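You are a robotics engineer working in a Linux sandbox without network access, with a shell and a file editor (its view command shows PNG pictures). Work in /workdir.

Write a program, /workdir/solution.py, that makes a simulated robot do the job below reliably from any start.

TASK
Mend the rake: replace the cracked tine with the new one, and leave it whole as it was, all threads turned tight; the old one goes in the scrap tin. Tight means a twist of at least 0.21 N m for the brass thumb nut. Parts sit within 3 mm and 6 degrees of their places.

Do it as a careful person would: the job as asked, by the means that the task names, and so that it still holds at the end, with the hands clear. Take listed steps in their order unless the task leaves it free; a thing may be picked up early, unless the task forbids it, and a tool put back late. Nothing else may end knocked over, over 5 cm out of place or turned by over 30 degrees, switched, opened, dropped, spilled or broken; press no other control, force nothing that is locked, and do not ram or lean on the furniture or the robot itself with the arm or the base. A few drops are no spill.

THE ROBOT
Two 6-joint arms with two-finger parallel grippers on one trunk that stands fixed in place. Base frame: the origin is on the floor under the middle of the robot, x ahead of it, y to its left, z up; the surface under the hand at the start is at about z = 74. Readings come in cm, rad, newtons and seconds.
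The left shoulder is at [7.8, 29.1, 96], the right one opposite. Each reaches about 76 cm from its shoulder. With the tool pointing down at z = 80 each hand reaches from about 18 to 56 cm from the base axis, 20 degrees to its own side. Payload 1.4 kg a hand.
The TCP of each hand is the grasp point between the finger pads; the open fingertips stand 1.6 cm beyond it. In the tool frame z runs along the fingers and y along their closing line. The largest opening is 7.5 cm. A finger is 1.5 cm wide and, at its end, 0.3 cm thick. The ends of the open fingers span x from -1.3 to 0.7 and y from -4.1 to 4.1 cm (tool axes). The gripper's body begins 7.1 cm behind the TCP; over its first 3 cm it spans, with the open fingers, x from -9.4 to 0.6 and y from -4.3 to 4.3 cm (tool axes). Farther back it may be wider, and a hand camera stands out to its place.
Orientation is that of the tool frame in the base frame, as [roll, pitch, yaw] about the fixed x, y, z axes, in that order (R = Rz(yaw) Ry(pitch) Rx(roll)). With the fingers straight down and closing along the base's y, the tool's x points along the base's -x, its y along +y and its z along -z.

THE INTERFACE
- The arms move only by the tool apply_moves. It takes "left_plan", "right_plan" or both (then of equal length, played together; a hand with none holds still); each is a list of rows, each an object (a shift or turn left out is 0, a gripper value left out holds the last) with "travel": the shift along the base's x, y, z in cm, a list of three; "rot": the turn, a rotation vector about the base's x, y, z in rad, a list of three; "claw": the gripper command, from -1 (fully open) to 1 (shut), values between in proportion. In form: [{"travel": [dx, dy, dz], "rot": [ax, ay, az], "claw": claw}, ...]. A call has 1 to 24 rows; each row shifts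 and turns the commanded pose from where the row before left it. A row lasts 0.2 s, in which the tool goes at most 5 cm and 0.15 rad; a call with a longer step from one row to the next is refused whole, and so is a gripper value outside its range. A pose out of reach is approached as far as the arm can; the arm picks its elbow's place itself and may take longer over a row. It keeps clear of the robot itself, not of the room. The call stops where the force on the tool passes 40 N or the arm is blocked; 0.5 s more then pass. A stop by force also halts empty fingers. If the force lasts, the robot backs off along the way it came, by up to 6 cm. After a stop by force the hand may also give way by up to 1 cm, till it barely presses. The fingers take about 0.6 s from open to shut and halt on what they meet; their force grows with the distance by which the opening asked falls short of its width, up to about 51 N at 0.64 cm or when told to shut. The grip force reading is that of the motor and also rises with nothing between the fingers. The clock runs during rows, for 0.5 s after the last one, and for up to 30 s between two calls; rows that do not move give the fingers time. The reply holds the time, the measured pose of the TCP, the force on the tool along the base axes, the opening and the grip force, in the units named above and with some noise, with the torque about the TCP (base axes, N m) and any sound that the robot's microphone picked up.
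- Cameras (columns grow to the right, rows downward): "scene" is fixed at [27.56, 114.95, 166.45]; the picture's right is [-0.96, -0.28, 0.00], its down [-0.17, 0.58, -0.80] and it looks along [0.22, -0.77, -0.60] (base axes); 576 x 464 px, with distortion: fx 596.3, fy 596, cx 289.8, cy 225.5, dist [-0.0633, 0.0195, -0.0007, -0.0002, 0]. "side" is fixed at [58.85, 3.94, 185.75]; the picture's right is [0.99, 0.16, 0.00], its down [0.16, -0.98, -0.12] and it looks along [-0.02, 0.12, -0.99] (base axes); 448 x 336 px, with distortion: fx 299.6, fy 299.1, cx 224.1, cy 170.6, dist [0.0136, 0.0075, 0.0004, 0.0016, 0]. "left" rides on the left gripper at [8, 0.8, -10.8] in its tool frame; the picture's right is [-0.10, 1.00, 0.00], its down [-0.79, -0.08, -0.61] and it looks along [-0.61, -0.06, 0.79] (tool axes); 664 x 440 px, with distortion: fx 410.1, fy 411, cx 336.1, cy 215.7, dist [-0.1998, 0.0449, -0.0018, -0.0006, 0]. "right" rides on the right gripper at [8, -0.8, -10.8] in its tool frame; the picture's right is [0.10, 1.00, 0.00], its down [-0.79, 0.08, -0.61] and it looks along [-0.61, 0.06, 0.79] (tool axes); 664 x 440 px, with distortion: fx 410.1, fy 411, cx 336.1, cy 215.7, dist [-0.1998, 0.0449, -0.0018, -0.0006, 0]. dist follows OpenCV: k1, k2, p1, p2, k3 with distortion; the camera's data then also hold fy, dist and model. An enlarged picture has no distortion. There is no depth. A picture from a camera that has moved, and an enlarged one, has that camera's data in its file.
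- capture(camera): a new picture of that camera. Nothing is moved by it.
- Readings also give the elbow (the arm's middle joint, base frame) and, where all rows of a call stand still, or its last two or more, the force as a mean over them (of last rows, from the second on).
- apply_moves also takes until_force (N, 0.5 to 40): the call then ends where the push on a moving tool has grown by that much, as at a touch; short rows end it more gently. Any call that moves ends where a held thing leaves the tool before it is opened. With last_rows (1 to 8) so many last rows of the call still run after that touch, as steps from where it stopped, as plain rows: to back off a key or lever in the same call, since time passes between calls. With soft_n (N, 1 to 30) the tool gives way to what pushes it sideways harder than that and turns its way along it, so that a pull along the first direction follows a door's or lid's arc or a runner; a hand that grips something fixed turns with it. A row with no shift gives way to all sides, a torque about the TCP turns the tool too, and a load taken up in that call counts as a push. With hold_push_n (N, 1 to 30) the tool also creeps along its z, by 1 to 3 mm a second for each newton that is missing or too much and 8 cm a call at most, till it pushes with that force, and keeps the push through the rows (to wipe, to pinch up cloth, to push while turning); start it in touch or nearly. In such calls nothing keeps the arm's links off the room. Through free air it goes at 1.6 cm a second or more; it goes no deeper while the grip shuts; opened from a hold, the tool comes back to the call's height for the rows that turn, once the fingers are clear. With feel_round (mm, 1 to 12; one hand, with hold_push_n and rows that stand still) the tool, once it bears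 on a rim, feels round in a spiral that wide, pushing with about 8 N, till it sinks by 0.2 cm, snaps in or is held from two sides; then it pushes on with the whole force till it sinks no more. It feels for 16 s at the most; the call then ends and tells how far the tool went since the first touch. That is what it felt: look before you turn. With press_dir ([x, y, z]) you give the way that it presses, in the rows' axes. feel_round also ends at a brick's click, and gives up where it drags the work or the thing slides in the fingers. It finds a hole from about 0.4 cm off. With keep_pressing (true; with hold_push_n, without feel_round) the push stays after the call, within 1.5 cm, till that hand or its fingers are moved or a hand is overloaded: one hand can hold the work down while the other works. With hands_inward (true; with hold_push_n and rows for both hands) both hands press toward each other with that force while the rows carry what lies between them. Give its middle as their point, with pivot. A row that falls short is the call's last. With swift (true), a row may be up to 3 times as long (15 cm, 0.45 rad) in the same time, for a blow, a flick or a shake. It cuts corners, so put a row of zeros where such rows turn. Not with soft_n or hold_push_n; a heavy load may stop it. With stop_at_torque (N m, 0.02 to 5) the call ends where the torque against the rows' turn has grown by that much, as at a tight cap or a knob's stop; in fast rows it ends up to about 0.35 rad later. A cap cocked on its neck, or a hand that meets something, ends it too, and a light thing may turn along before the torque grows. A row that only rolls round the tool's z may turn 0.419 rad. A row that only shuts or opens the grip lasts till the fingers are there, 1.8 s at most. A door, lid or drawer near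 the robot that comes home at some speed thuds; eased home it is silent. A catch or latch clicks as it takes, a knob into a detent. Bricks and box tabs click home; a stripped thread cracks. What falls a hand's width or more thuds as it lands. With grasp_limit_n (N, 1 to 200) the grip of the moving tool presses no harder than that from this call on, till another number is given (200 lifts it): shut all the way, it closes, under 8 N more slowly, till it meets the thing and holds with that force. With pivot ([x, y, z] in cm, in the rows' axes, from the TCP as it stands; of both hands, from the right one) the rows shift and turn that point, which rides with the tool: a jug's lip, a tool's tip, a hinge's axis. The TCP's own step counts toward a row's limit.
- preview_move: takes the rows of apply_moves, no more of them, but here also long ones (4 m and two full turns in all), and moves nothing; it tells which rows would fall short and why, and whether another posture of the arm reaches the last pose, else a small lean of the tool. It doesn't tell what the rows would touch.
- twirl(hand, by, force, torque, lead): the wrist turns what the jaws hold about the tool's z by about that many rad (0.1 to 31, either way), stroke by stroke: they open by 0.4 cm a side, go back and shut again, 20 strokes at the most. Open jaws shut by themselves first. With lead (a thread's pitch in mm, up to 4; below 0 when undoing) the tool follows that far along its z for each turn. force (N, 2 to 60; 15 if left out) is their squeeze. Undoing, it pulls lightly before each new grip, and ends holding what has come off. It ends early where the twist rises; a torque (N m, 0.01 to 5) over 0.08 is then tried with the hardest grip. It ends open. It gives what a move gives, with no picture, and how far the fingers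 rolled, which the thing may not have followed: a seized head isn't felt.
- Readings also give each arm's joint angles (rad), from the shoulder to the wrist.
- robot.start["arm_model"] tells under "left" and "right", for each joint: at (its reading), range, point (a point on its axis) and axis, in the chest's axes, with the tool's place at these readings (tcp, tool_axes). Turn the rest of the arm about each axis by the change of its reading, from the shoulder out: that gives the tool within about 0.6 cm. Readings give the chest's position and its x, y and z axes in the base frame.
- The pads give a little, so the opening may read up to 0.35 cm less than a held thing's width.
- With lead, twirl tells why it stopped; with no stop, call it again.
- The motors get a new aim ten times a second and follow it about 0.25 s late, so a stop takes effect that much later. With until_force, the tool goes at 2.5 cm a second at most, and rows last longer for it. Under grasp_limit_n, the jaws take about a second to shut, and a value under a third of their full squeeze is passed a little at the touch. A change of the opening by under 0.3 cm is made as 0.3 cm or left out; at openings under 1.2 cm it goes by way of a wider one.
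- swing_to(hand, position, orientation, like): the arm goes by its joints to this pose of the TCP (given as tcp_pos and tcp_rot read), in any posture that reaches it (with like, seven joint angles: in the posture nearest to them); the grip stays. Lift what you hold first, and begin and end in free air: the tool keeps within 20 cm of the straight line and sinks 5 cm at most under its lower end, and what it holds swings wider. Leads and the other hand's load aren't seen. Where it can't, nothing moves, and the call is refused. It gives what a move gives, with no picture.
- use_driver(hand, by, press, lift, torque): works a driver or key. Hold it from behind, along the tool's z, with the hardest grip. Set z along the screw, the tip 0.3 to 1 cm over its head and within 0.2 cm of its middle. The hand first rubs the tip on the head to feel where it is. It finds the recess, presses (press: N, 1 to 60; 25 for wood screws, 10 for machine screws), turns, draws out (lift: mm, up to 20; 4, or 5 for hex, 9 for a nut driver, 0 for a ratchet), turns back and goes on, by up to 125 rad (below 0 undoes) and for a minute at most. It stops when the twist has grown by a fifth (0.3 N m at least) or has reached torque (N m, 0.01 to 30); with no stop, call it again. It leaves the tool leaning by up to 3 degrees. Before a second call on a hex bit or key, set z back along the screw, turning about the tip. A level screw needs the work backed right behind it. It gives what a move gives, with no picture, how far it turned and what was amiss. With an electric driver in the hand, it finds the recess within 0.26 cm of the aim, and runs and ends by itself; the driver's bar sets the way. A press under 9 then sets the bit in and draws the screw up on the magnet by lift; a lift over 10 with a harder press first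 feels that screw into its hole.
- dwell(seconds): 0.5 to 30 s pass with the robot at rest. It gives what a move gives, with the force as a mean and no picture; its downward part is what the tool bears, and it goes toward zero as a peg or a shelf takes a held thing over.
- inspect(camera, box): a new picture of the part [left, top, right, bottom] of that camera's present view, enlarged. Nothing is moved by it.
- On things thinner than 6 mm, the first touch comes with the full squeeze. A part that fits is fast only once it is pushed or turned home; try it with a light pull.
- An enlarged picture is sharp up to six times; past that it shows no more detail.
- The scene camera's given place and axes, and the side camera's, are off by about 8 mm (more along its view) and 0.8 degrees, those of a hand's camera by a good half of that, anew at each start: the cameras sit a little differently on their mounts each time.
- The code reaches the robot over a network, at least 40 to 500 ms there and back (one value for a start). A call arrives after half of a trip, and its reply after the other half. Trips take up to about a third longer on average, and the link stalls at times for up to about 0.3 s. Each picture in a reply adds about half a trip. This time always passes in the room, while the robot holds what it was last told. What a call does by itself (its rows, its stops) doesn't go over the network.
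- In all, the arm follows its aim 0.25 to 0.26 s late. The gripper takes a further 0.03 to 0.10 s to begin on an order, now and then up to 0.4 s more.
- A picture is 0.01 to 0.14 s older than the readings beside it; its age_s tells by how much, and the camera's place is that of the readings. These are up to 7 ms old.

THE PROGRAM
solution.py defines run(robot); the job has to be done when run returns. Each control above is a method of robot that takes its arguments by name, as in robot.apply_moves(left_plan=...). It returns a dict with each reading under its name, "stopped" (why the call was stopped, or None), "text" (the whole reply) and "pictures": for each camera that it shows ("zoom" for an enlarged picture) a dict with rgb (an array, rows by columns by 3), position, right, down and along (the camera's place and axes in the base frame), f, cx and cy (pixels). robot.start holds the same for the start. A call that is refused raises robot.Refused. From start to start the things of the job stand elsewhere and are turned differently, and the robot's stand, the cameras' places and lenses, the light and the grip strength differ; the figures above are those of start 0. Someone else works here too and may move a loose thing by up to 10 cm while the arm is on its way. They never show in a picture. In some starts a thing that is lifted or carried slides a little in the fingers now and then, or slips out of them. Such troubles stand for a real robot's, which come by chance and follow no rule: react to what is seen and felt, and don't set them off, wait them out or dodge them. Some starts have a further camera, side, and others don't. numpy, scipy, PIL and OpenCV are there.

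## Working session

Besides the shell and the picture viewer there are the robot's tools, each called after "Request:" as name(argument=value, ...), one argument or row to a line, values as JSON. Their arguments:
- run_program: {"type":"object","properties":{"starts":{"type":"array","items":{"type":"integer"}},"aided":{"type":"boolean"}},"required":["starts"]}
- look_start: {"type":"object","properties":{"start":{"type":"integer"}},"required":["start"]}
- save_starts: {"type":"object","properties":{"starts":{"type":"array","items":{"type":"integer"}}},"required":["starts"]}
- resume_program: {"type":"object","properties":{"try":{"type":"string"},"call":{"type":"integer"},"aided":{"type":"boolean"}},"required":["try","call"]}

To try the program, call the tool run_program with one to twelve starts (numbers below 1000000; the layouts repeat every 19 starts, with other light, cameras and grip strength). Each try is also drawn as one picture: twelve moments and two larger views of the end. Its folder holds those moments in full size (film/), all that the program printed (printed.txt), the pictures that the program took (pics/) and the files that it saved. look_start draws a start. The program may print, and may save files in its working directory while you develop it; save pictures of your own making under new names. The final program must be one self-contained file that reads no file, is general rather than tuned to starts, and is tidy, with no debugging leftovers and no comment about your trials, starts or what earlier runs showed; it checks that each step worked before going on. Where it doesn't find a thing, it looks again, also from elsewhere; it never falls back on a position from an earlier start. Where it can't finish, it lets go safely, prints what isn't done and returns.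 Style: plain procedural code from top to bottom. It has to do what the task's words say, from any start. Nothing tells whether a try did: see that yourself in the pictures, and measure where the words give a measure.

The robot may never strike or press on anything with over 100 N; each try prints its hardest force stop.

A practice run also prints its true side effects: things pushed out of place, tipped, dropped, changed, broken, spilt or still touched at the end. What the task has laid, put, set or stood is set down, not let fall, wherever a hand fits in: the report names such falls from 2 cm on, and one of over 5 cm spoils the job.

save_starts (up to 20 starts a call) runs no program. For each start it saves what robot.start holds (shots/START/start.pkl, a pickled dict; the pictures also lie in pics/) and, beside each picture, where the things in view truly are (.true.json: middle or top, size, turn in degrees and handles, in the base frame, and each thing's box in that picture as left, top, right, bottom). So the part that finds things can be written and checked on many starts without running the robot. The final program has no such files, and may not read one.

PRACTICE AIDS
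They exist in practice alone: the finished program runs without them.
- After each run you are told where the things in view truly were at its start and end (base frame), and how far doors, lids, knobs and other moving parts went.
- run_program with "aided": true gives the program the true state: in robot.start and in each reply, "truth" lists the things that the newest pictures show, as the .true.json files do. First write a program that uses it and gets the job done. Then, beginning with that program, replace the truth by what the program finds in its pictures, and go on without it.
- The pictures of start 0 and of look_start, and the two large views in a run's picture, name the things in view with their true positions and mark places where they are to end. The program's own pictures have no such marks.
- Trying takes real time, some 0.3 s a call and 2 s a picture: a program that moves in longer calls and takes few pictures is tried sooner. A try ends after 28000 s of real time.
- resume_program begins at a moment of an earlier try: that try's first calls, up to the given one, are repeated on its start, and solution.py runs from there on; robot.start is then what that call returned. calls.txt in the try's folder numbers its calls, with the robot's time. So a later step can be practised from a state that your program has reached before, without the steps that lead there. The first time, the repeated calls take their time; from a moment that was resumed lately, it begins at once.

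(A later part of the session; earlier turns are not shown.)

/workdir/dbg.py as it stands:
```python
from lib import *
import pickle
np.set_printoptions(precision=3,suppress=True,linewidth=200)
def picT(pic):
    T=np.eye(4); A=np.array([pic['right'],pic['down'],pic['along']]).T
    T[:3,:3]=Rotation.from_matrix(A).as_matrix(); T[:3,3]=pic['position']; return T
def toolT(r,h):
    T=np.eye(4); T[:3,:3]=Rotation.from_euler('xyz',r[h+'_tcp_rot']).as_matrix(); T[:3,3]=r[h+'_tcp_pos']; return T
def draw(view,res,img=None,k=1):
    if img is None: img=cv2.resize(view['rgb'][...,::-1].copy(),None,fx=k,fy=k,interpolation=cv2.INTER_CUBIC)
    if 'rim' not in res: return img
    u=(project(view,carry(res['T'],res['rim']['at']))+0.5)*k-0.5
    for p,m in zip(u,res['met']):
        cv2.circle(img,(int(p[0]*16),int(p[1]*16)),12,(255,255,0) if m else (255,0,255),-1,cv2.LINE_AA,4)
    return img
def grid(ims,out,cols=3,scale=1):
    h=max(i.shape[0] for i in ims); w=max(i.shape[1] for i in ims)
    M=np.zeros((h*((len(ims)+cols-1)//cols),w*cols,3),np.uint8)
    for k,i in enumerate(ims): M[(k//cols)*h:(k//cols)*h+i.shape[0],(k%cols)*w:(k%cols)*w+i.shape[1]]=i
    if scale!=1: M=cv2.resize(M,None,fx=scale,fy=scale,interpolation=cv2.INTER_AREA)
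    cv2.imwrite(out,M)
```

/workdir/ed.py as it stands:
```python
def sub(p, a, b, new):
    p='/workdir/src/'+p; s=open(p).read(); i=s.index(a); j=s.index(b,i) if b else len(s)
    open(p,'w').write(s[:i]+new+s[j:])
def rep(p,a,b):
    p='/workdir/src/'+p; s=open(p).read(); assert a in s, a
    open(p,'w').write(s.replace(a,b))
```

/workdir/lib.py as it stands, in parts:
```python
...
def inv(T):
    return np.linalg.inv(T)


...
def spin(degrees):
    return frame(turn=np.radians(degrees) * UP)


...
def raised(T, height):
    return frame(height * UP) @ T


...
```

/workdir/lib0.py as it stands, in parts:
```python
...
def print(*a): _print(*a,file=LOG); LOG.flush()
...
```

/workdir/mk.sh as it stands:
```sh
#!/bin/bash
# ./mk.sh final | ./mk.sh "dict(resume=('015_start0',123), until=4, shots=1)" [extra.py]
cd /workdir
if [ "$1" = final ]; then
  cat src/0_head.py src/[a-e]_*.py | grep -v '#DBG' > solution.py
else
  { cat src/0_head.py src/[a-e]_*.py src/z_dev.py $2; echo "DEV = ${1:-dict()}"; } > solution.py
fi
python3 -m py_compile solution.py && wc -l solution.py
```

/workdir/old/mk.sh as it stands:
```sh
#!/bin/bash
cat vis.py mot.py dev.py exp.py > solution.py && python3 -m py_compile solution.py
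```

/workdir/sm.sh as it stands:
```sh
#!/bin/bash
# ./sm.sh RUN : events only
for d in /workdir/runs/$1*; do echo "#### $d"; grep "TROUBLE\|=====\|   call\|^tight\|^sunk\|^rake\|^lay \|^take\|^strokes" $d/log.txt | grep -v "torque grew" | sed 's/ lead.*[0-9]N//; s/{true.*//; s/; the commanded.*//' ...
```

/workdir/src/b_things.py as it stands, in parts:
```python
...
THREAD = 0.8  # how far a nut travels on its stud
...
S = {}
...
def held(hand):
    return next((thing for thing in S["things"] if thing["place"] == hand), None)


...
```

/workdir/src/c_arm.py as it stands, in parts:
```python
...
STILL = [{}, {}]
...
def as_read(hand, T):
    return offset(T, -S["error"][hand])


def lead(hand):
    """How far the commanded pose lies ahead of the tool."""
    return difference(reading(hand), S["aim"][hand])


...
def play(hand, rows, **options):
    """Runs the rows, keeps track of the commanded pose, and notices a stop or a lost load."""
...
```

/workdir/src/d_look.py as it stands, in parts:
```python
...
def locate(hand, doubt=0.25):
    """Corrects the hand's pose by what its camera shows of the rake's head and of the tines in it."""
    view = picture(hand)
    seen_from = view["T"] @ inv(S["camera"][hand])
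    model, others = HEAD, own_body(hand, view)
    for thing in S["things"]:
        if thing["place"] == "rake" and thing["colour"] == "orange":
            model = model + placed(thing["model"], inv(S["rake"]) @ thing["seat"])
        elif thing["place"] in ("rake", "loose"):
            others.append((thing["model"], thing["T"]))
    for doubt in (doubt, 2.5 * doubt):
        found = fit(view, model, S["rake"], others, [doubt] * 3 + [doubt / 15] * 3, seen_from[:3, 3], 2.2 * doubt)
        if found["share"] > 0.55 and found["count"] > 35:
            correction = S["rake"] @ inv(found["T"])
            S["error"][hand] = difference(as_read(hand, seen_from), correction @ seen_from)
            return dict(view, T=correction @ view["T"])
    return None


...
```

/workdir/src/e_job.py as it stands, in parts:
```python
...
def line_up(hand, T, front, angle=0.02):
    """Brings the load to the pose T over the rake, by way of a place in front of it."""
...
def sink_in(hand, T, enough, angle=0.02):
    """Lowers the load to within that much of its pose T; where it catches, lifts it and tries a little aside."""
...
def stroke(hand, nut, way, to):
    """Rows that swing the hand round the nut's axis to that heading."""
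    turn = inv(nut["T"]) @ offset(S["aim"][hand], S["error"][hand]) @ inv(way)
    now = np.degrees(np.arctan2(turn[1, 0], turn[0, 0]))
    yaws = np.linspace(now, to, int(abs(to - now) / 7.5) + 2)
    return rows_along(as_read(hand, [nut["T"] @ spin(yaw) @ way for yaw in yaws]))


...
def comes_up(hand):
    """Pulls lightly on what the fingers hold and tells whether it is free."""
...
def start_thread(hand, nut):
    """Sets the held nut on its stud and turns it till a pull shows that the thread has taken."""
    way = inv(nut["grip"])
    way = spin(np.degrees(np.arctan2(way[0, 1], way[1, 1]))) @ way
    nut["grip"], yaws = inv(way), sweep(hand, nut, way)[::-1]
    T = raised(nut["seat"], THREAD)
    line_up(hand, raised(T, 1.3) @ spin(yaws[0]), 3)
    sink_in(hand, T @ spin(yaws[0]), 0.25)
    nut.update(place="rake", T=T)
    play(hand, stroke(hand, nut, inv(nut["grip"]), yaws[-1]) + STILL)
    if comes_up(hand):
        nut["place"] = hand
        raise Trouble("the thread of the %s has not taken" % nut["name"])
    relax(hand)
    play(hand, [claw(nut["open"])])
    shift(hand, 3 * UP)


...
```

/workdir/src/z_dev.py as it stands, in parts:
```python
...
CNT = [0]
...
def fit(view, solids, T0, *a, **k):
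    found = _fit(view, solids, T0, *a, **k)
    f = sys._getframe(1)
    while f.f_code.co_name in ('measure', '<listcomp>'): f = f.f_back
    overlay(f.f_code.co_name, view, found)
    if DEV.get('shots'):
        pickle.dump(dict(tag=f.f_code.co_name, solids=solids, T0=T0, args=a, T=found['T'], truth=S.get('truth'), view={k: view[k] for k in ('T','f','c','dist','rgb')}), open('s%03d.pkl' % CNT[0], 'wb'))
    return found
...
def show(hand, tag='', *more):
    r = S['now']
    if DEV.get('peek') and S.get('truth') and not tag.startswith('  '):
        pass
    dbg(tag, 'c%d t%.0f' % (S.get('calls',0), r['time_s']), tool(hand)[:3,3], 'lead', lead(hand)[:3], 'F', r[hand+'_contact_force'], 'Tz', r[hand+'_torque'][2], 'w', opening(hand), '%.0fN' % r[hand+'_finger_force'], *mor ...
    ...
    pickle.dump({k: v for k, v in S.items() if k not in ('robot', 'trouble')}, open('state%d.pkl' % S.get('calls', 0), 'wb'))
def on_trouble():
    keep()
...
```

```bash
cd /workdir && cat kfit.py | head -60; python3 -c "
import pickle; d=pickle.load(open('kerr.pkl','rb')); print(type(d), len(d)); print(d[0] if isinstance(d,list) else list(d)[:5])"; head -5 runs/024_start0/calls.txt; ls runs/024_start0 | grep -v '^n[0-9]' | head -30; ls runs/024_start0/pics | head -8; cat runs/024_start0/pics/$(ls runs/024_start0/pics | grep json | sed -n 8p)
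```

```text
from dbg import *
K=pickle.load(open('kerr.pkl','rb'))
M=pickle.load(open('shots/0/start.pkl','rb'))['arm_model']
def joints(model,q):
    T=np.eye(4); out=[]
    for i in (0,1,3,4,5,6):
        a=unit(np.array(model['axis'][i],float)); p=np.array(model['point'][i],float)+[0,0,96]
        out.append((carry(T,p),T[:3,:3]@a))
        T=T@frame(p,a*(q[i]-model['at'][i]))@frame(-p)
    return out
for name in sorted(set(k['name'] for k in K)):
    E=[k for k in K if k['name']==name and k['share']>0.75]
    A=[];b=[]
    for k in E:
        p=k['Tt'][:3,3]; J=np.array([np.r_[np.cross(a,p-o),a] for o,a in joints(M[k['h']],k['r'][k['h']+'_joint angles'])]).T
        A.append(J); b.append(np.r_[carry(k['D'],p)-p,turn_of(k['D'])])
    W=np.array([1,1,1,15,15,15.])
    A=np.array(A);b=np.array(b)
    x=np.linalg.lstsq((A*W[:,None]).reshape(-1,6),(b*W).ravel(),rcond=None)[0]; r=b-A@x
    U=np.array([1,1,1,57.3,57.3,57.3])
    print(name,len(E),np.degrees(x).round(1),'res',(np.sqrt((r**2).mean(0))*U).round(2),'raw sd',(b.std(0)*U).round(2))
<class 'list'> 108
{'name': '_start0left', 'h': 'left', 'Tt': array([[-8.84774428e-01,  3.37759519e-01,  3.21080549e-01,
         4.75100000e+01],
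       [ 3.14563703e-01,  9.41197856e-01, -1.23273162e-01,
         9.35000000e+00],
       [-3.43837009e-01, -8.06865459e-03, -9.38994680e-01,
         9.22000000e+01],
       [ 0.00000000e+00,  0.00000000e+00,  0.00000000e+00,
         1.00000000e+00]]), 'D': array([[ 0.99907761,  0.01779978, -0.03907797,  3.28612106],
       [-0.01653651,  0.99933767,  0.03241561, -2.4229167 ],
       [ 0.03962908, -0.0317395 ,  0.99871024, -1.08645479],
       [ 0.        ,  0.        ,  0.        ,  1.        ]]), 'r': {'stopped': None, 'text': "time_s: 11.2\nleft_tcp_pos: [47.51, 9.35, 92.2]\nleft_tcp_rot: [-3.133, 0.351, 2.8]\nleft_contact_force: [-3.3, 2.6, -1.0]\nleft_torque: [-0.05, 0.05, -0.02]\nleft_grip_width: 7.49\nleft_finger_force: 0.0\nleft_joint angles: [0.463, 0.606, 0.0, 1.262, 0.923, 1.604, 0.113]\nleft_elbow: [21.2, 22.39, 117.72]\nright_tcp_pos: [29.94, -30.05, 95.02]\nright_tcp_rot: [-3.135, -0.002, 3.141]\nright_contact_force: [-0.4, 0.6, -0.4]\nright_torque: [-0.03, 0.02, 0.0]\nright_grip_width: 7.49\nright_finger_force: 0.0\nright_joint angles: [0.002, 0.052, 0.0, 1.89, 1.201, 1.578, 0.002]\nright_elbow: [9.39, -30.01, 122.41]\nleft joints allow a turn about the tool's z of: [2.269, -1.92]\nchest position: [-0.02, -0.0, 96.0]\nchest axes: [[1.0, 0.0, 0.0], [0.0, 1.0, 0.0], [0.0, 0.0, 1.0]]", 'time_s': 11.2, 'left_tcp_pos': [47.51, 9.35, 92.2], 'left_tcp_rot': [-3.133, 0.351, 2.8], 'left_contact_force': [-3.3, 2.6, -1.0], 'left_torque': [-0.05, 0.05, -0.02], 'left_grip_width': 7.49, 'left_finger_force': 0.0, 'left_joint angles': [0.463, 0.606, 0.0, 1.262, 0.923, 1.604, 0.113], 'left_elbow': [21.2, 22.39, 117.72], 'right_tcp_pos': [29.94, -30.05, 95.02], 'right_tcp_rot': [-3.135, -0.002, 3.141], 'right_contact_force': [-0.4, 0.6, -0.4], 'right_torque': [-0.03, 0.02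, 0.0], 'right_grip_width': 7.49, 'right_finger_force': 0.0, 'right_joint angles': [0.002, 0.052, 0.0, 1.89, 1.201, 1.578, 0.002], 'right_elbow': [9.39, -30.01, 122.41], "left joints allow a turn about the tool's z of": [2.269, -1.92], 'chest position': [-0.02, -0.0, 96.0], 'chest axes': [[1.0, 0.0, 0.0], [0.0, 1.0, 0.0], [0.0, 0.0, 1.0]], 'truth': [{'name': 'tine', 'centre': [49.5, 10.6, 79.8], 'size': [1.9, 1.9, 8.0], 'yaw': -90.0, 'tilt': 0, 'foot_top_z': [75.8, 83.8]}, {'name': 'tine', 'centre': [49.5, 7.8, 79.8], 'size': [1.9, 1.9, 8.0], 'yaw': -90.0, 'tilt': 0, 'foot_top_z': [75.8, 83.8]}, {'name': 'tine', 'centre': [49.5, 5.0, 79.8], 'size': [1.9, 1.9, 8.0], 'yaw': -90.0, 'tilt': 0, 'foot_top_z': [75.8, 83.8]}, {'name': 'tine', 'centre': [40.9, -12.8, 78.8], 'size': [1.9, 1.9, 8.0], 'yaw': -108.0, 'tilt': 0, 'foot_top_z': [74.8, 82.8]}, {'name': 'tine', 'centre': [49.5, -0.6, 79.8], 'size': [1.9, 1.9, 8.0], 'yaw': -90.0, 'tilt': 0, 'foot_top_z': [75.8, 83.8]}, {'name': 'keeper bar', 'centre': [49.5, 5.0, 77.9], 'size': [24.0, 3.2, 0.8], 'yaw': -90.0, 'tilt': 0, 'foot_top_z': [77.5, 78.3]}, {'name': 'brass thumb nut', 'centre': [49.5, 15.0, 79.1], 'size': [3.0, 3.0, 1.7], 'yaw': -90.0, 'tilt': 0, 'foot_top_z': [78.3, 80.0]}, {'name': 'brass thumb nut', 'centre': [49.5, -5.0, 79.1], 'size': [3.0, 3.0, 1.7], 'yaw': -90.0, 'tilt': 0, 'foot_top_z': [78.3, 80.0]}, {'name': 'cracked tine', 'centre': [49.5, 2.2, 79.8], 'size': [1.9, 1.9, 8.0], 'yaw': -90.0, 'tilt': 0, 'foot_top_z': [75.8, 83.8]}, {'name': 'rake scrap', 'top': [58.5, -21.0, 74.4], 'size': [14.4, 7.9], 'yaw': -90.0}, {'name': 'tine block', 'centre': [38.7, -19.9, 75.0], 'size': [19.6, 5.0, 2.0], 'yaw': -108.0, 'tilt': 0, 'foot_top_z': [74.0, 76.0]}, {'name': 'bar rest', 'centre': [48.5, 35.0, 74.7], 'size':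 [15.2, 6.0, 1.4], 'yaw': -90.0, 'tilt': 0, 'foot_top_z': [74.0, 75.4]}, {'name': 'scrap tin', 'centre': [58.5, -21.0, 75.5], 'size': [15.0, 8.5, 3.0], 'yaw': -90.0, 'tilt': 0, 'foot_top_z': [74.0, 77.0]}, {'name': 'leaflet', 'centre': [81.3, 35.6, 87.3], 'size': [42.0, 19.3, 26.5], 'yaw': -102.0, 'tilt': 0, 'foot_top_z': [74.0, 100.5]}]}, 'share': np.float64(0.962344666512814)}
1 0.1 s capture
2 0.4 s capture
3 0.6 s capture
4 6.2 s apply_moves
5 7.2 s apply_moves
calls.txt
film
film.png
log.txt
pics
printed.txt
solution.py
state0.pkl
state148.pkl
state259.pkl
state301.pkl
state31.pkl
state344.pkl
state382.pkl
state388.pkl
state460.pkl
state503.pkl
state609.pkl
state688.pkl
000_left.json
000_left.png
000_right.json
000_right.png
000_scene.json
000_scene.png
000_side.json
000_side.png
{"position": [24.46, -10.66, 103.14], "right": [-0.0965, 0.9953, -0.0131], "down": [0.6674, 0.0745, 0.741], "along": [0.7384, 0.0628, -0.6714], "f": 410.1, "cx": 336.1, "cy": 215.7, "fy": 411.0, "dist": [-0.1998, 0.0449, -0.0018, -0.0006, 0], "model": "radial", "age_s": 0.036}
```

```bash
cd /workdir && python3 - <<'E'
from ed import *
rep('d_look.py','''    for doubt in (doubt, 2.5 * doubt):
        found = fit(view, model, S["rake"], others, [doubt] * 3 + [doubt / 15] * 3, seen_from[:3, 3], 2.2 * doubt)
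        if found["share"] > 0.55 and found["count"] > 35:
''','''    for doubt, least in ((doubt, 35), (2.5 * doubt, 80)):
        found = fit(view, model, S["rake"], others, [doubt] * 3 + [doubt / 15] * 3, seen_from[:3, 3], 2.2 * doubt)
        note_sight(hand, seen_from, found, doubt)  #DBG
        if found["share"] > 0.6 and found["count"] > least:
''')
sub('e_job.py','    T = raised(nut["seat"], THREAD)\n    line_up','    if comes_up(hand):\n        nut["place"] = hand','''    T = raised(nut["seat"], THREAD)
    facing = T @ spin(min(yaws, key=abs))
    line_up(hand, raised(facing, 1.3), 3)
    sink_in(hand, facing, 0.25)
    nut.update(place="rake", T=T)
    for yaw in (yaws[0], yaws[-1]):
        play(hand, stroke(hand, nut, inv(nut["grip"]), yaw) + STILL)
        show(hand, 'turned', yaw)  #DBG
''')
rep('z_dev.py','def on_trouble():','''SIGHTS = []
def note_sight(hand, seen_from, found, doubt):
    SIGHTS.append(dict(hand=hand, read=as_read(hand, seen_from), joints=S['now'][hand + '_joint angles'], before=S['error'][hand].copy(), true=S['rake'] @ inv(found['T']) @ seen_from,
        info=found['info'], share=found['share'], count=found['count'], doubt=doubt, load=(held(hand) or {}).get('name'), arm=S['arm'][hand], lead=lead(hand), n=CNT[0], force=S['now'][hand + '_contact_force']))
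    pickle.dump(SIGHTS, open('sights.pkl', 'wb'))
def on_trouble():''')
E
./mk.sh "dict(shots=0)"
```

```text
1511 solution.py
```

Request:
run_program(
  starts=[2,5,7,8,9,11,13,16],
  aided=true,
)

```text
start 2: the program ran to its end; ended at 1529 s after 738 calls; force stops 0; side effects: none; picture: runs/025_start2/film.png
truly, at the start (base frame, cm): tine middle [49.5, 10.6, 79.8], turned -90.0 degrees; tine middle [49.5, 7.8, 79.8], turned -90.0 degrees; tine middle [49.5, 5.0, 79.8], turned -90.0 degrees; tine middle [35.9, -12.4, 78.8], turned -86.0 degrees; tine middle [49.5, -0.6, 79.8], turned -90.0 degrees; keeper bar middle [49.5, 5.0, 77.9], turned -90.0 degrees; brass thumb nut middle [49.5, 15.0, 79.1], turned -90.0 degrees; brass thumb nut middle [49.5, -5.0, 79.1], turned -90.0 degrees; cracked tine middle [49.5, 2.2, 79.8], turned -90.0 degrees; rake scrap top [58.0, -8.7, 74.4], turned -92.0 degrees; tine block middle [36.5, -19.8, 75.0], turned -86.0 degrees; bar rest middle [48.5, 35.0, 74.7], turned -90.0 degrees; scrap tin middle [58.0, -8.7, 75.5], turned -92.0 degrees
truly, at the end (base frame, cm): tine middle [49.5, 10.6, 79.8], turned -90.0 degrees; tine middle [49.5, 7.8, 79.8], turned -92.0 degrees; tine middle [49.5, 5.0, 79.8], turned -91.0 degrees; tine middle [35.9, -12.4, 78.8], turned -86.0 degrees; tine middle [49.5, -0.6, 79.8], turned -91.0 degrees; keeper bar middle [49.5, 5.0, 77.9], turned -90.0 degrees; brass thumb nut middle [40.4, 15.1, 74.8], turned 10.0 degrees; brass thumb nut middle [40.6, -4.1, 74.8], turned -5.0 degrees; cracked tine middle [49.5, 2.2, 79.8], turned -91.0 degrees; rake scrap top [58.0, -8.7, 74.4], turned -92.0 degrees; tine block middle [36.5, -19.8, 75.0], turned -86.0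 degrees; bar rest middle [48.5, 35.0, 74.7], turned -90.0 degrees; scrap tin middle [58.0, -8.7, 75.5], turned -92.0 degrees
Not done (the keeper bar is nowhere to be seen): take the keeper bar off; put the cracked tine in the tin; set the new tine in; put the keeper bar back; screw the left nut tight; screw the right nut tight.

start 5: the program ran to its end; ended at 1382 s after 637 calls; force stops 0; side effects: none; picture: runs/025_start5/film.png
truly, at the start (base frame, cm): tine middle [49.5, 10.6, 79.8], turned -90.0 degrees; tine middle [49.5, 7.8, 79.8], turned -90.0 degrees; tine middle [49.5, 5.0, 79.8], turned -90.0 degrees; tine middle [45.8, -19.4, 78.8], turned -113.0 degrees; tine middle [49.5, -0.6, 79.8], turned -90.0 degrees; keeper bar middle [49.5, 5.0, 77.9], turned -90.0 degrees; brass thumb nut middle [49.5, 15.0, 79.1], turned -90.0 degrees; brass thumb nut middle [49.5, -5.0, 79.1], turned -90.0 degrees; cracked tine middle [49.5, 2.2, 79.8], turned -90.0 degrees; rake scrap top [58.5, -21.0, 74.4], turned -90.0 degrees; tine block middle [42.9, -26.4, 75.0], turned -113.0 degrees; bar rest middle [48.5, 35.0, 74.7], turned -90.0 degrees; scrap tin middle [58.5, -21.0, 75.5], turned -90.0 degrees
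truly, at the end (base frame, cm): tine middle [49.5, 10.6, 79.8], turned -90.0 degrees; tine middle [49.5, 7.8, 79.8], turned -90.0 degrees; tine middle [49.5, 5.0, 79.8], turned -90.0 degrees; tine middle [49.5, 2.2, 79.8], turned -116.0 degrees; tine middle [49.5, -0.6, 79.8], turned -90.0 degrees; keeper bar middle [49.5, 5.0, 77.9], turned -90.0 degrees; brass thumb nut middle [40.9, 20.3, 74.8], turned 0.0 degrees; brass thumb nut middle [40.7, -5.1, 74.8], turned -13.0 degrees; cracked tine middle [61.1, -20.1, 75.1], turned -160.0 degrees; rake scrap top [58.5, -21.0, 74.4], turned -90.0 degrees; tine block middle [42.9, -26.2, 75.0], turned -112.0 degrees; bar rest middle [48.5, 35.0, 74.7], turned -90.0 degrees; scrap tin middle [58.5, -21.0, 75.5], turned -90.0 degrees
Not done (no hand reaches it): screw the left nut tight; screw the right nut tight.

start 7: the program ran to its end; ended at 1458 s after 744 calls; force stops 0; side effects: none; picture: runs/025_start7/film.png
truly, at the start (base frame, cm): tine middle [49.5, 10.6, 79.8], turned -90.0 degrees; tine middle [49.5, 7.8, 79.8], turned -90.0 degrees; tine middle [49.5, 5.0, 79.8], turned -90.0 degrees; tine middle [58.3, -17.0, 78.8], turned -81.0 degrees; tine middle [49.5, -0.6, 79.8], turned -90.0 degrees; keeper bar middle [49.5, 5.0, 77.9], turned -90.0 degrees; brass thumb nut middle [49.5, 15.0, 79.1], turned -90.0 degrees; brass thumb nut middle [49.5, -5.0, 79.1], turned -90.0 degrees; cracked tine middle [49.5, 2.2, 79.8], turned -90.0 degrees; rake scrap top [39.2, 1.3, 74.4], turned 82.0 degrees; scrap tin middle [39.2, 1.3, 75.5], turned 82.0 degrees; bar rest middle [48.5, 35.0, 74.7], turned -90.0 degrees; tine block middle [59.5, -24.4, 75.0], turned -81.0 degrees
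truly, at the end (base frame, cm): tine middle [49.5, 10.6, 79.8], turned -98.0 degrees; tine middle [49.5, 7.8, 79.8], turned -76.0 degrees; tine middle [49.5, 5.0, 79.8], turned -75.0 degrees; tine middle [49.5, 2.2, 79.8], turned -77.0 degrees; tine middle [49.5, -0.6, 79.8], turned -91.0 degrees; keeper bar middle [49.5, 5.0, 77.9], turned -90.0 degrees; brass thumb nut middle [49.5, 15.0, 79.1], turned -72.0 degrees; brass thumb nut middle [49.5, -5.0, 79.1], turned -138.0 degrees; cracked tine middle [42.4, 1.4, 75.1], turned -2.0 degrees; rake scrap top [39.2, 1.3, 74.4], turned 82.0 degrees; bar rest middle [48.5, 35.0, 74.7], turned -90.0 degrees; tine block middle [59.5, -24.4, 75.0], turned -82.0 degrees; scrap tin middle [39.2, 1.3, 75.5], turned 82.0 degrees

start 8: the program ran to its end; ended at 1037 s after 575 calls; force stops 0; side effects: rake keeper is still touched; picture: runs/025_start8/film.png
truly, at the start (base frame, cm): tine middle [49.5, 10.6, 79.8], turned -90.0 degrees; tine middle [49.5, 7.8, 79.8], turned -90.0 degrees; tine middle [49.5, 5.0, 79.8], turned -90.0 degrees; tine middle [31.2, -12.3, 78.8], turned -65.0 degrees; tine middle [49.5, -0.6, 79.8], turned -90.0 degrees; keeper bar middle [49.5, 5.0, 77.9], turned -90.0 degrees; brass thumb nut middle [49.5, 15.0, 79.1], turned -90.0 degrees; brass thumb nut middle [49.5, -5.0, 79.1], turned -90.0 degrees; cracked tine middle [49.5, 2.2, 79.8], turned -90.0 degrees; rake scrap top [58.5, -21.0, 74.4], turned -90.0 degrees; tine block middle [34.4, -19.1, 75.0], turned -65.0 degrees; bar rest middle [48.5, 35.0, 74.7], turned -90.0 degrees; scrap tin middle [58.5, -21.0, 75.5], turned -90.0 degrees
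truly, at the end (base frame, cm): tine middle [48.7, 11.4, 80.2], turned -76.0 degrees; tine middle [48.8, 8.5, 80.2], turned -76.0 degrees; tine middle [48.8, 5.7, 80.2], turned -76.0 degrees; tine middle [48.8, 3.0, 80.2], turned -136.0 degrees; tine middle [48.8, 0.1, 80.1], turned -76.0 degrees; keeper bar middle [29.0, 40.5, 93.4], turned -16.0 degrees; brass thumb nut middle [39.7, 15.5, 74.8], turned 21.0 degrees; brass thumb nut middle [40.8, -5.3, 74.8], turned 5.0 degrees; cracked tine middle [56.4, -20.1, 75.1], turned 164.0 degrees; rake scrap top [58.5, -21.0, 74.4], turned -90.0 degrees; tine block middle [34.4, -19.1, 75.0], turned -65.0 degrees; bar rest middle [48.5, 35.0, 74.7], turned -90.0 degrees; scrap tin middle [58.5, -21.0, 75.5], turned -90.0 degrees
Not done (the hand's camera does not make out the rake and the keeper bar): put the keeper bar back; screw the left nut tight; screw the right nut tight.

start 9: the program ran to its end; ended at 850 s after 448 calls; force stops 0; side effects: none; picture: runs/025_start9/film.png
truly, at the start (base frame, cm): tine middle [49.5, 0.6, 79.8], turned -90.0 degrees; tine middle [49.5, -2.2, 79.8], turned -90.0 degrees; tine middle [49.5, -5.0, 79.8], turned -90.0 degrees; tine middle [41.0, -26.2, 78.8], turned -120.0 degrees; tine middle [49.5, -10.6, 79.8], turned -90.0 degrees; keeper bar middle [49.5, -5.0, 77.9], turned -90.0 degrees; brass thumb nut middle [49.5, 5.0, 79.1], turned -90.0 degrees; brass thumb nut middle [49.5, -15.0, 79.1], turned -90.0 degrees; cracked tine middle [49.5, -7.8, 79.8], turned -90.0 degrees; rake scrap top [58.5, -31.0, 74.4], turned -90.0 degrees; tine block middle [37.2, -32.7, 75.0], turned -120.0 degrees; bar rest middle [48.5, 25.0, 74.7], turned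 -90.0 degrees; scrap tin middle [58.5, -31.0, 75.5], turned -90.0 degrees
truly, at the end (base frame, cm): tine middle [49.5, 0.6, 79.8], turned -90.0 degrees; tine middle [49.5, -2.2, 79.8], turned -90.0 degrees; tine middle [49.5, -5.0, 79.8], turned -91.0 degrees; tine middle [49.5, -7.8, 79.8], turned -115.0 degrees; tine middle [49.5, -10.6, 79.8], turned -90.0 degrees; keeper bar middle [49.5, -5.0, 77.9], turned -90.0 degrees; brass thumb nut middle [40.1, 14.1, 74.8], turned -1.0 degrees; brass thumb nut middle [40.3, -15.3, 74.8], turned -6.0 degrees; cracked tine middle [57.3, -31.2, 75.1], turned 177.0 degrees; rake scrap top [58.6, -31.1, 74.4], turned -90.0 degrees; tine block middle [37.2, -32.6, 75.0], turned -120.0 degrees; bar rest middle [48.5, 25.0, 74.7], turned -90.0 degrees; scrap tin middle [58.6, -31.1, 75.5], turned -90.0 degrees
Not done (no hand reaches it): screw the left nut tight; screw the right nut tight.

start 11: the program ran to its end; ended at 1475 s after 740 calls; force stops 0; side effects: none; picture: runs/025_start11/film.png
truly, at the start (base frame, cm): tine middle [49.5, 15.6, 79.8], turned -90.0 degrees; tine middle [49.5, 12.8, 79.8], turned -90.0 degrees; tine middle [49.5, 10.0, 79.8], turned -90.0 degrees; tine middle [39.7, -11.4, 78.8], turned -59.0 degrees; tine middle [49.5, 4.4, 79.8], turned -90.0 degrees; keeper bar middle [49.5, 10.0, 77.9], turned -90.0 degrees; brass thumb nut middle [49.5, 20.0, 79.1], turned -90.0 degrees; brass thumb nut middle [49.5, 0.0, 79.1], turned -90.0 degrees; cracked tine middle [49.5, 7.2, 79.8], turned -90.0 degrees; rake scrap top [58.5, -16.0, 74.4], turned -90.0 degrees; tine block middle [43.6, -17.8, 75.0], turned -59.0 degrees; bar rest middle [48.5, 40.0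, 74.7], turned -90.0 degrees; scrap tin middle [58.5, -16.0, 75.5], turned -90.0 degrees
truly, at the end (base frame, cm): tine middle [49.5, 15.6, 79.8], turned -86.0 degrees; tine middle [49.5, 12.8, 79.8], turned -90.0 degrees; tine middle [49.5, 10.0, 79.8], turned -90.0 degrees; tine middle [49.5, 7.2, 79.8], turned -55.0 degrees; tine middle [49.5, 4.4, 79.8], turned -90.0 degrees; keeper bar middle [49.4, 9.9, 77.9], turned -90.0 degrees; brass thumb nut middle [49.5, 20.0, 79.1], turned -82.0 degrees; brass thumb nut middle [49.5, 0.0, 79.1], turned -136.0 degrees; cracked tine middle [60.2, -14.9, 75.1], turned -129.0 degrees; rake scrap top [58.5, -16.0, 74.4], turned -90.0 degrees; bar rest middle [48.5, 40.0, 74.7], turned -90.0 degrees; tine block middle [43.5, -17.9, 75.0], turned -58.0 degrees; scrap tin middle [58.5, -16.0, 75.5], turned -90.0 degrees

start 13: the program ran to its end; ended at 1368 s after 693 calls; force stops 0; side effects: none; picture: runs/025_start13/film.png
truly, at the start (base frame, cm): tine middle [49.5, 10.6, 79.8], turned -90.0 degrees; tine middle [49.5, 7.8, 79.8], turned -90.0 degrees; tine middle [49.5, 5.0, 79.8], turned -90.0 degrees; tine middle [56.9, -16.0, 78.8], turned -64.0 degrees; tine middle [49.5, -0.6, 79.8], turned -90.0 degrees; keeper bar middle [49.5, 5.0, 77.9], turned -90.0 degrees; brass thumb nut middle [49.5, 15.0, 79.1], turned -90.0 degrees; brass thumb nut middle [49.5, -5.0, 79.1], turned -90.0 degrees; cracked tine middle [49.5, 2.2, 79.8], turned -90.0 degrees; rake scrap top [38.8, -11.2, 74.4], turned -100.0 degrees; scrap tin middle [38.8, -11.2, 75.5], turned -100.0 degrees; bar rest middle [48.5, 35.0, 74.7], turned -90.0 degrees; tine block middle [60.3, -22.7, 75.0], turned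 -64.0 degrees
truly, at the end (base frame, cm): tine middle [49.5, 10.6, 79.8], turned -90.0 degrees; tine middle [49.5, 7.8, 79.8], turned -90.0 degrees; tine middle [49.5, 5.0, 79.8], turned -90.0 degrees; tine middle [49.5, 2.2, 79.8], turned -61.0 degrees; tine middle [49.5, -0.6, 79.8], turned -90.0 degrees; keeper bar middle [49.4, 5.1, 77.9], turned -90.0 degrees; brass thumb nut middle [49.5, 15.0, 79.1], turned -53.0 degrees; brass thumb nut middle [42.1, -2.3, 74.8], turned -37.0 degrees; cracked tine middle [38.2, -10.7, 75.1], turned -5.0 degrees; rake scrap top [38.7, -11.4, 74.4], turned -100.0 degrees; bar rest middle [48.5, 35.0, 74.7], turned -90.0 degrees; scrap tin middle [38.7, -11.4, 75.5], turned -100.0 degrees; tine block middle [60.2, -22.6, 75.0], turned -64.0 degrees
Not done (no hand reaches it): screw the right nut tight.

start 16: the program ran to its end; ended at 1557 s after 750 calls; force stops 0; side effects: none; picture: runs/025_start16/film.png
truly, at the start (base frame, cm): tine middle [49.5, 10.6, 79.8], turned -90.0 degrees; tine middle [49.5, 7.8, 79.8], turned -90.0 degrees; tine middle [49.5, 5.0, 79.8], turned -90.0 degrees; tine middle [42.4, -16.8, 78.8], turned -79.0 degrees; tine middle [49.5, -0.6, 79.8], turned -90.0 degrees; keeper bar middle [49.5, 5.0, 77.9], turned -90.0 degrees; brass thumb nut middle [49.5, 15.0, 79.1], turned -90.0 degrees; brass thumb nut middle [49.5, -5.0, 79.1], turned -90.0 degrees; cracked tine middle [49.5, 2.2, 79.8], turned -90.0 degrees; rake scrap top [59.3, -9.5, 74.4], turned -106.0 degrees; bar rest middle [48.5, 35.0, 74.7], turned -90.0 degrees; tine block middle [43.8, -24.2, 75.0], turned -79.0 degrees; scrap tin middle [59.3, -9.5, 75.5], turned -106.0 degrees
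truly, at the end (base frame, cm): tine middle [49.5, 10.5, 79.8], turned -90.0 degrees; tine middle [49.5, 7.7, 79.8], turned -90.0 degrees; tine middle [49.5, 4.9, 79.8], turned -90.0 degrees; tine middle [49.5, 2.2, 79.8], turned -80.0 degrees; tine middle [49.5, -0.7, 79.8], turned -90.0 degrees; keeper bar middle [49.5, 4.9, 77.9], turned -90.0 degrees; brass thumb nut middle [49.5, 15.0, 79.1], turned -67.0 degrees; brass thumb nut middle [49.5, -5.0, 79.1], turned -132.0 degrees; cracked tine middle [59.8, -8.5, 75.1], turned 2.0 degrees; rake scrap top [59.3, -9.5, 74.4], turned -106.0 degrees; tine block middle [43.7, -24.0, 75.0], turned -79.0 degrees; bar rest middle [48.5, 35.0, 74.7], turned -90.0 degrees; scrap tin middle [59.3, -9.5, 75.5], turned -106.0 degrees
```

```bash
cd /workdir
W=170 ./sm.sh 025
```

```text
#### /workdir/runs/025_start11
===== find the rake, the new tine and the tin
rake [50.00 9.90 74.00] [0.00 0.00 -0.09] ([0.00 -0.02 0.05 -0.79 2.42 2.54] [-0.00 0.02 0.32 -0.18 -0.69 -2.11])
===== take the right nut off
strokes right 20 -21 98
strokes right 20 -14 98
===== take the left nut off
strokes left 20 -105 7
strokes left 20 -105 14
===== take the keeper bar off
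take keeper bar left ([50.00 10.49 79.17] yaw -90.09 lean 25.00)
===== put the cracked tine in the tin
take cracked tine right ([49.36 7.10 80.81] yaw -0.09 lean 45.00)
lay 3.20 ([58.51 -15.76 77.50] yaw 85.24 lean 32.74)
===== set the new tine in
take new tine right ([39.57 -11.50 79.67] yaw -2.23 lean 45.12)
sunk c359 t725 [49.43 7.16 80.72] (0 0) -0.06 [-0.10 -0.07 0.06] 
===== put the keeper bar back
take keeper bar left ([35.47 20.68 75.62] yaw -90.18 lean 24.53)
sunk c420 t808 [49.87 10.56 79.38] (0 0) -0.00 [0.02 0.14 0.00] 
===== screw the left nut tight
strokes left 20 -105 7
take left nut left ([40.83 19.44 76.20] yaw 80.90 lean 20.55)
sunk c477 t893 [49.36 19.86 81.34] (0 0) -0.11 [-0.05 0.04 0.11] 
strokes left 20 -105 7
tight (0.51) 
===== screw the right nut tight
strokes right 20 -21 98
take right nut right ([41.23 -0.48 76.25] yaw 117.58 lean 21.23)
sunk c623 t1201 [49.21 -0.09 81.23] (0 0) -0.01 [0.03 -0.07 0.01] 
strokes right 20 -14 98
tight (0.56) 
#### /workdir/runs/025_start13
===== find the rake, the new tine and the tin
rake [49.58 5.60 74.00] [0.00 0.00 0.59] ([-0.01 0.51 0.19 1.47 -0.82 1.73] [0.01 -0.51 -0.59 -1.62 2.36 -0.05])
===== take the right nut off
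strokes right 20 -7 112
===== take the left nut off
strokes left 20 -105 7
strokes left 20 -112 7
===== take the keeper bar off
take keeper bar left ([49.58 6.19 79.17] yaw -89.41 lean 25.00)
===== put the cracked tine in the tin
take cracked tine right ([48.97 2.79 80.81] yaw 0.59 lean 45.00)
lay 2.20 ([38.89 -10.31 77.37] yaw 81.30 lean 22.73)
===== set the new tine in
take new tine right ([56.79 -16.38 79.73] yaw -1.59 lean 45.97)
sunk c371 t744 [49.06 2.77 80.82] (0 0) 0.01 [-0.05 -0.11 -0.01] 
===== put the keeper bar back
take keeper bar left ([34.68 16.04 75.64] yaw -89.87 lean 24.98)
sunk c427 t823 [49.61 6.15 79.26] (0 0) -0.05 [-0.01 0.01 0.05] 
===== screw the left nut tight
strokes left 20 -105 7
take left nut left ([40.41 15.12 76.15] yaw 73.59 lean 20.13)
sunk c470 t892 [48.81 15.54 81.82] (0 0) 0.53 [-0.03 0.03 -0.53] 
sunk c495 t922 [48.72 15.60 81.23] (-0.15 0) -0.06 [0.08 -0.04 0.06] 
strokes left 20 -105 7
tight (0.48) 
===== screw the right nut tight
strokes right 20 0 112
take right nut right ([40.89 1.47 76.23] yaw 115.53 lean 20.56)
   call 627 apply_moves stopped in row 24 (right hand): the held thing left the tool
TROUBLE the right nut slipped out of the fingers
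TROUBLE the right nut is nowhere to be seen
strokes right 20 0 112
TROUBLE no hand reaches it
strokes right 20 0 112
TROUBLE no hand reaches it
strokes right 20 0 112
TROUBLE no hand reaches it
strokes right 20 0 112
TROUBLE no hand reaches it
#### /workdir/runs/025_start16
===== find the rake, the new tine and the tin
rake [49.45 5.64 74.00] [0.00 0.00 -0.34] ([-0.01 0.51 0.39 1.07 -3.02 -0.58] [0.01 -0.51 -0.88 -2.35 4.24 -2.31])
===== take the right nut off
strokes right 20 0 112
===== take the left nut off
strokes left 20 -112 7
===== take the keeper bar off
take keeper bar left ([49.45 6.23 79.17] yaw -90.34 lean 25.00)
===== put the cracked tine in the tin
take cracked tine right ([48.80 2.85 80.81] yaw -0.34 lean 45.00)
lay 3.20 ([58.99 -7.95 77.48] yaw 70.59 lean 34.70)
TROUBLE the scrap tin is not where it was
lay 3.20 ([54.85 -11.83 77.29] yaw 123.90 lean 35.53)
TROUBLE the scrap tin is not where it was
lay 3.20 ([58.75 -8.17 77.67] yaw 70.71 lean 32.98)
===== set the new tine in
take new tine right ([41.79 -16.18 79.56] yaw 2.77 lean 45.24)
sunk c395 t812 [48.72 2.83 80.59] (0 0) -0.05 [-0.10 -0.11 0.05] 
===== put the keeper bar back
take keeper bar left ([34.77 16.37 75.64] yaw -90.19 lean 25.04)
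sunk c448 t890 [49.59 6.21 79.30] (0 0) -0.09 [-0.11 0.08 0.09] 
===== screw the left nut tight
strokes left 20 -112 7
take left nut left ([40.44 15.14 76.05] yaw 73.33 lean 20.08)
sunk c498 t968 [49.03 15.66 81.41] (0 0) -0.10 [0.02 0.00 0.10] 
strokes left 20 -112 7
tight (0.50) 
===== screw the right nut tight
strokes right 20 0 112
take right nut right ([40.78 -4.78 75.89] yaw 118.63 lean 21.05)
sunk c643 t1290 [49.07 -4.38 81.22] (0 0) -0.05 [0.05 0.00 0.05] 
   call 644 apply_moves stopped in row 13 (right hand): the held thing left the tool
TROUBLE stopped in row 13 (right hand): the held thing left the tool
strokes right 20 0 112
tight (0.47) 
#### /workdir/runs/025_start2
===== find the rake, the new tine and the tin
rake [49.39 5.57 74.00] [0.00 0.00 -1.17] ([-0.01 1.02 -0.32 -0.70 3.15 -0.24] [0.01 -1.02 -1.28 -3.56 4.44 -3.90])
===== take the right nut off
strokes right 20 0 112
===== take the left nut off
strokes left 20 -112 7
===== take the keeper bar off
take keeper bar left ([49.40 6.16 79.17] yaw -91.17 lean 25.00)
   call 272 apply_moves stopped in row 4 (left hand): the held thing left the tool
TROUBLE the keeper bar slipped out of the fingers
TROUBLE the keeper bar is nowhere to be seen
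#### /workdir/runs/025_start5
===== find the rake, the new tine and the tin
rake [49.78 4.90 74.00] [0.00 0.00 0.11] ([-0.00 0.19 -0.02 0.01 0.95 -0.37] [0.00 -0.19 0.26 -0.36 -0.19 -0.40])
===== take the right nut off
strokes right 20 -7 105
===== take the left nut off
strokes left 20 -112 7
===== take the keeper bar off
take keeper bar left ([49.78 5.49 79.17] yaw -89.89 lean 25.00)
===== put the cracked tine in the tin
take cracked tine right ([49.15 2.10 80.81] yaw 0.11 lean 45.00)
lay 3.20 ([58.56 -20.32 77.64] yaw 66.80 lean 33.92)
===== set the new tine in
take new tine right ([45.54 -19.53 79.71] yaw 4.82 lean 45.61)
sunk c370 t832 [49.07 2.09 80.79] (0 0) -0.07 [-0.14 -0.05 0.07] 
===== put the keeper bar back
take keeper bar left ([35.07 15.54 75.61] yaw -89.86 lean 24.56)
sunk c441 t946 [49.76 5.49 79.43] (0 0) 0.08 [-0.08 0.03 -0.08] 
===== screw the left nut tight
strokes left 20 -112 7
take left nut left ([40.60 14.27 76.36] yaw 69.97 lean 19.54)
TROUBLE the left nut is not where it was
TROUBLE the left nut is nowhere to be seen
strokes left 20 -112 7
TROUBLE no hand reaches it
#### /workdir/runs/025_start7
===== find the rake, the new tine and the tin
rake [49.69 5.49 74.00] [0.00 0.00 -0.73] ([0.00 0.30 0.89 -0.00 -2.84 -0.39] [-0.00 -0.30 -0.51 -1.34 3.06 0.16])
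===== take the right nut off
strokes right 20 0 119
===== take the left nut off
strokes left 20 -112 7
===== take the keeper bar off
take keeper bar left ([49.70 6.08 79.17] yaw -90.73 lean 25.00)
===== put the cracked tine in the tin
take cracked tine right ([49.02 2.70 80.81] yaw -0.73 lean 45.00)
lay 3.20 ([38.98 1.25 78.04] yaw -54.93 lean 33.28)
===== set the new tine in
take new tine right ([58.31 -17.57 79.65] yaw -2.91 lean 45.75)
sunk c359 t716 [49.04 2.71 80.74] (0 0) -0.04 [-0.13 -0.09 0.04] 
===== put the keeper bar back
take keeper bar left ([30.78 16.87 75.39] yaw -89.43 lean 25.88)
   call 389 apply_moves stopped in row 17 (left hand): the held thing left the tool
TROUBLE the keeper bar slipped out of the fingers
take keeper bar left ([41.00 12.12 77.57] yaw -89.05 lean 31.67)
sunk c446 t838 [49.67 6.11 79.48] (0 0) 0.03 [-0.11 0.05 -0.03] 
===== screw the left nut tight
strokes left 20 -112 7
take left nut left ([40.67 15.03 76.03] yaw 73.18 lean 19.74)
sunk c494 t907 [49.21 15.47 81.16] (0 0) 0.03 [0.05 0.08 -0.03] 
strokes left 20 -112 7
tight (0.51) 
===== screw the right nut tight
strokes right 20 0 119
take right nut right ([40.72 -11.07 75.84] yaw 119.28 lean 19.91)
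sunk c637 t1204 [48.99 -4.47 81.22] (0 0) -0.12 [-0.02 -0.05 0.12] 
   call 638 apply_moves stopped in row 13 (right hand): the held thing left the tool
TROUBLE stopped in row 13 (right hand): the held thing left the tool
strokes right 20 0 119
tight (0.54) 
#### /workdir/runs/025_start8
===== find the rake, the new tine and the tin
rake [49.28 5.58 74.00] [0.00 0.00 0.67] ([0.01 0.35 0.64 4.86 -4.44 -4.06] [-0.01 -0.35 -0.52 -1.86 1.65 0.30])
===== take the right nut off
strokes right 20 -7 112
===== take the left nut off
strokes left 20 -112 7
===== take the keeper bar off
take keeper bar left ([49.28 6.18 79.17] yaw -89.33 lean 25.00)
===== put the cracked tine in the tin
take cracked tine right ([48.68 2.78 80.81] yaw 0.67 lean 45.00)
lay 2.20 ([58.56 -21.00 77.04] yaw -89.08 lean 24.10)
===== set the new tine in
take new tine right ([30.98 -12.70 79.44] yaw 68.93 lean 44.70)
sunk c376 t774 [48.59 2.84 80.74] (0 0) -0.13 [-0.13 -0.09 0.13] 
===== put the keeper bar back
take keeper bar left ([33.39 16.11 75.46] yaw -90.00 lean 25.09)
sunk c424 t843 [49.45 6.15 81.52] (0 0) 2.25 [-0.03 0.02 -2.25] 
sunk c437 t859 [49.54 6.21 80.96] (-0.15 0) 1.69 [-0.16 -0.08 -1.69] 
sunk c452 t878 [49.39 5.78 81.00] (0.15 0) 1.73 [-0.00 0.30 -1.73] 
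sunk c471 t902 [49.45 5.47 80.90] (0 0) 1.63 [-0.06 0.62 -1.63] 
sunk c491 t927 [49.66 5.19 80.76] (0 0.15) 1.48 [-0.29 0.88 -1.48] 
sunk c511 t953 [49.41 5.07 80.68] (0 -0.15) 1.41 [-0.03 0.98 -1.41] 
TROUBLE the hand did not get to its place
TROUBLE the hand's camera does not make out the rake and the keeper bar
#### /workdir/runs/025_start9
===== find the rake, the new tine and the tin
rake [49.85 -4.77 74.00] [0.00 0.00 -0.40] ([-0.00 0.19 0.28 1.26 -0.35 2.20] [0.00 -0.19 -0.22 -1.03 1.42 -1.79])
===== take the right nut off
strokes right 20 -7 112
strokes right 20 -7 105
===== take the left nut off
strokes left 20 -105 7
===== take the keeper bar off
take keeper bar left ([49.85 -4.07 79.11] yaw -90.40 lean 30.00)
===== put the cracked tine in the tin
take cracked tine right ([49.19 -7.56 80.81] yaw -0.40 lean 45.00)
lay 2.20 ([58.48 -29.97 77.28] yaw 110.19 lean 23.05)
===== set the new tine in
take new tine right ([40.65 -25.87 79.70] yaw -3.82 lean 45.20)
sunk c353 t710 [49.21 -7.57 80.60] (0 0) -0.09 [-0.13 -0.03 0.09] 
===== put the keeper bar back
take keeper bar left ([35.49 6.01 75.40] yaw -89.90 lean 29.69)
sunk c392 t765 [49.94 -4.26 84.91] (0 0) 5.59 [-0.17 0.10 -5.59] 
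sunk c425 t804 [49.88 -4.01 79.38] (-0.15 0) 0.01 [-0.09 -0.16 -0.01] 
===== screw the left nut tight
strokes left 20 -112 7
take left nut left ([40.74 4.63 76.10] yaw 65.56 lean 19.95)
TROUBLE the left nut is not where it was
strokes left 20 -105 7
TROUBLE no hand reaches it
strokes left 20 -105 7
TROUBLE no hand reaches it
strokes left 20 -105 7
TROUBLE no hand reaches it
strokes left 20 -105 7
TROUBLE no hand reaches it
strokes left 20 -105 7
TROUBLE no hand reaches it
```

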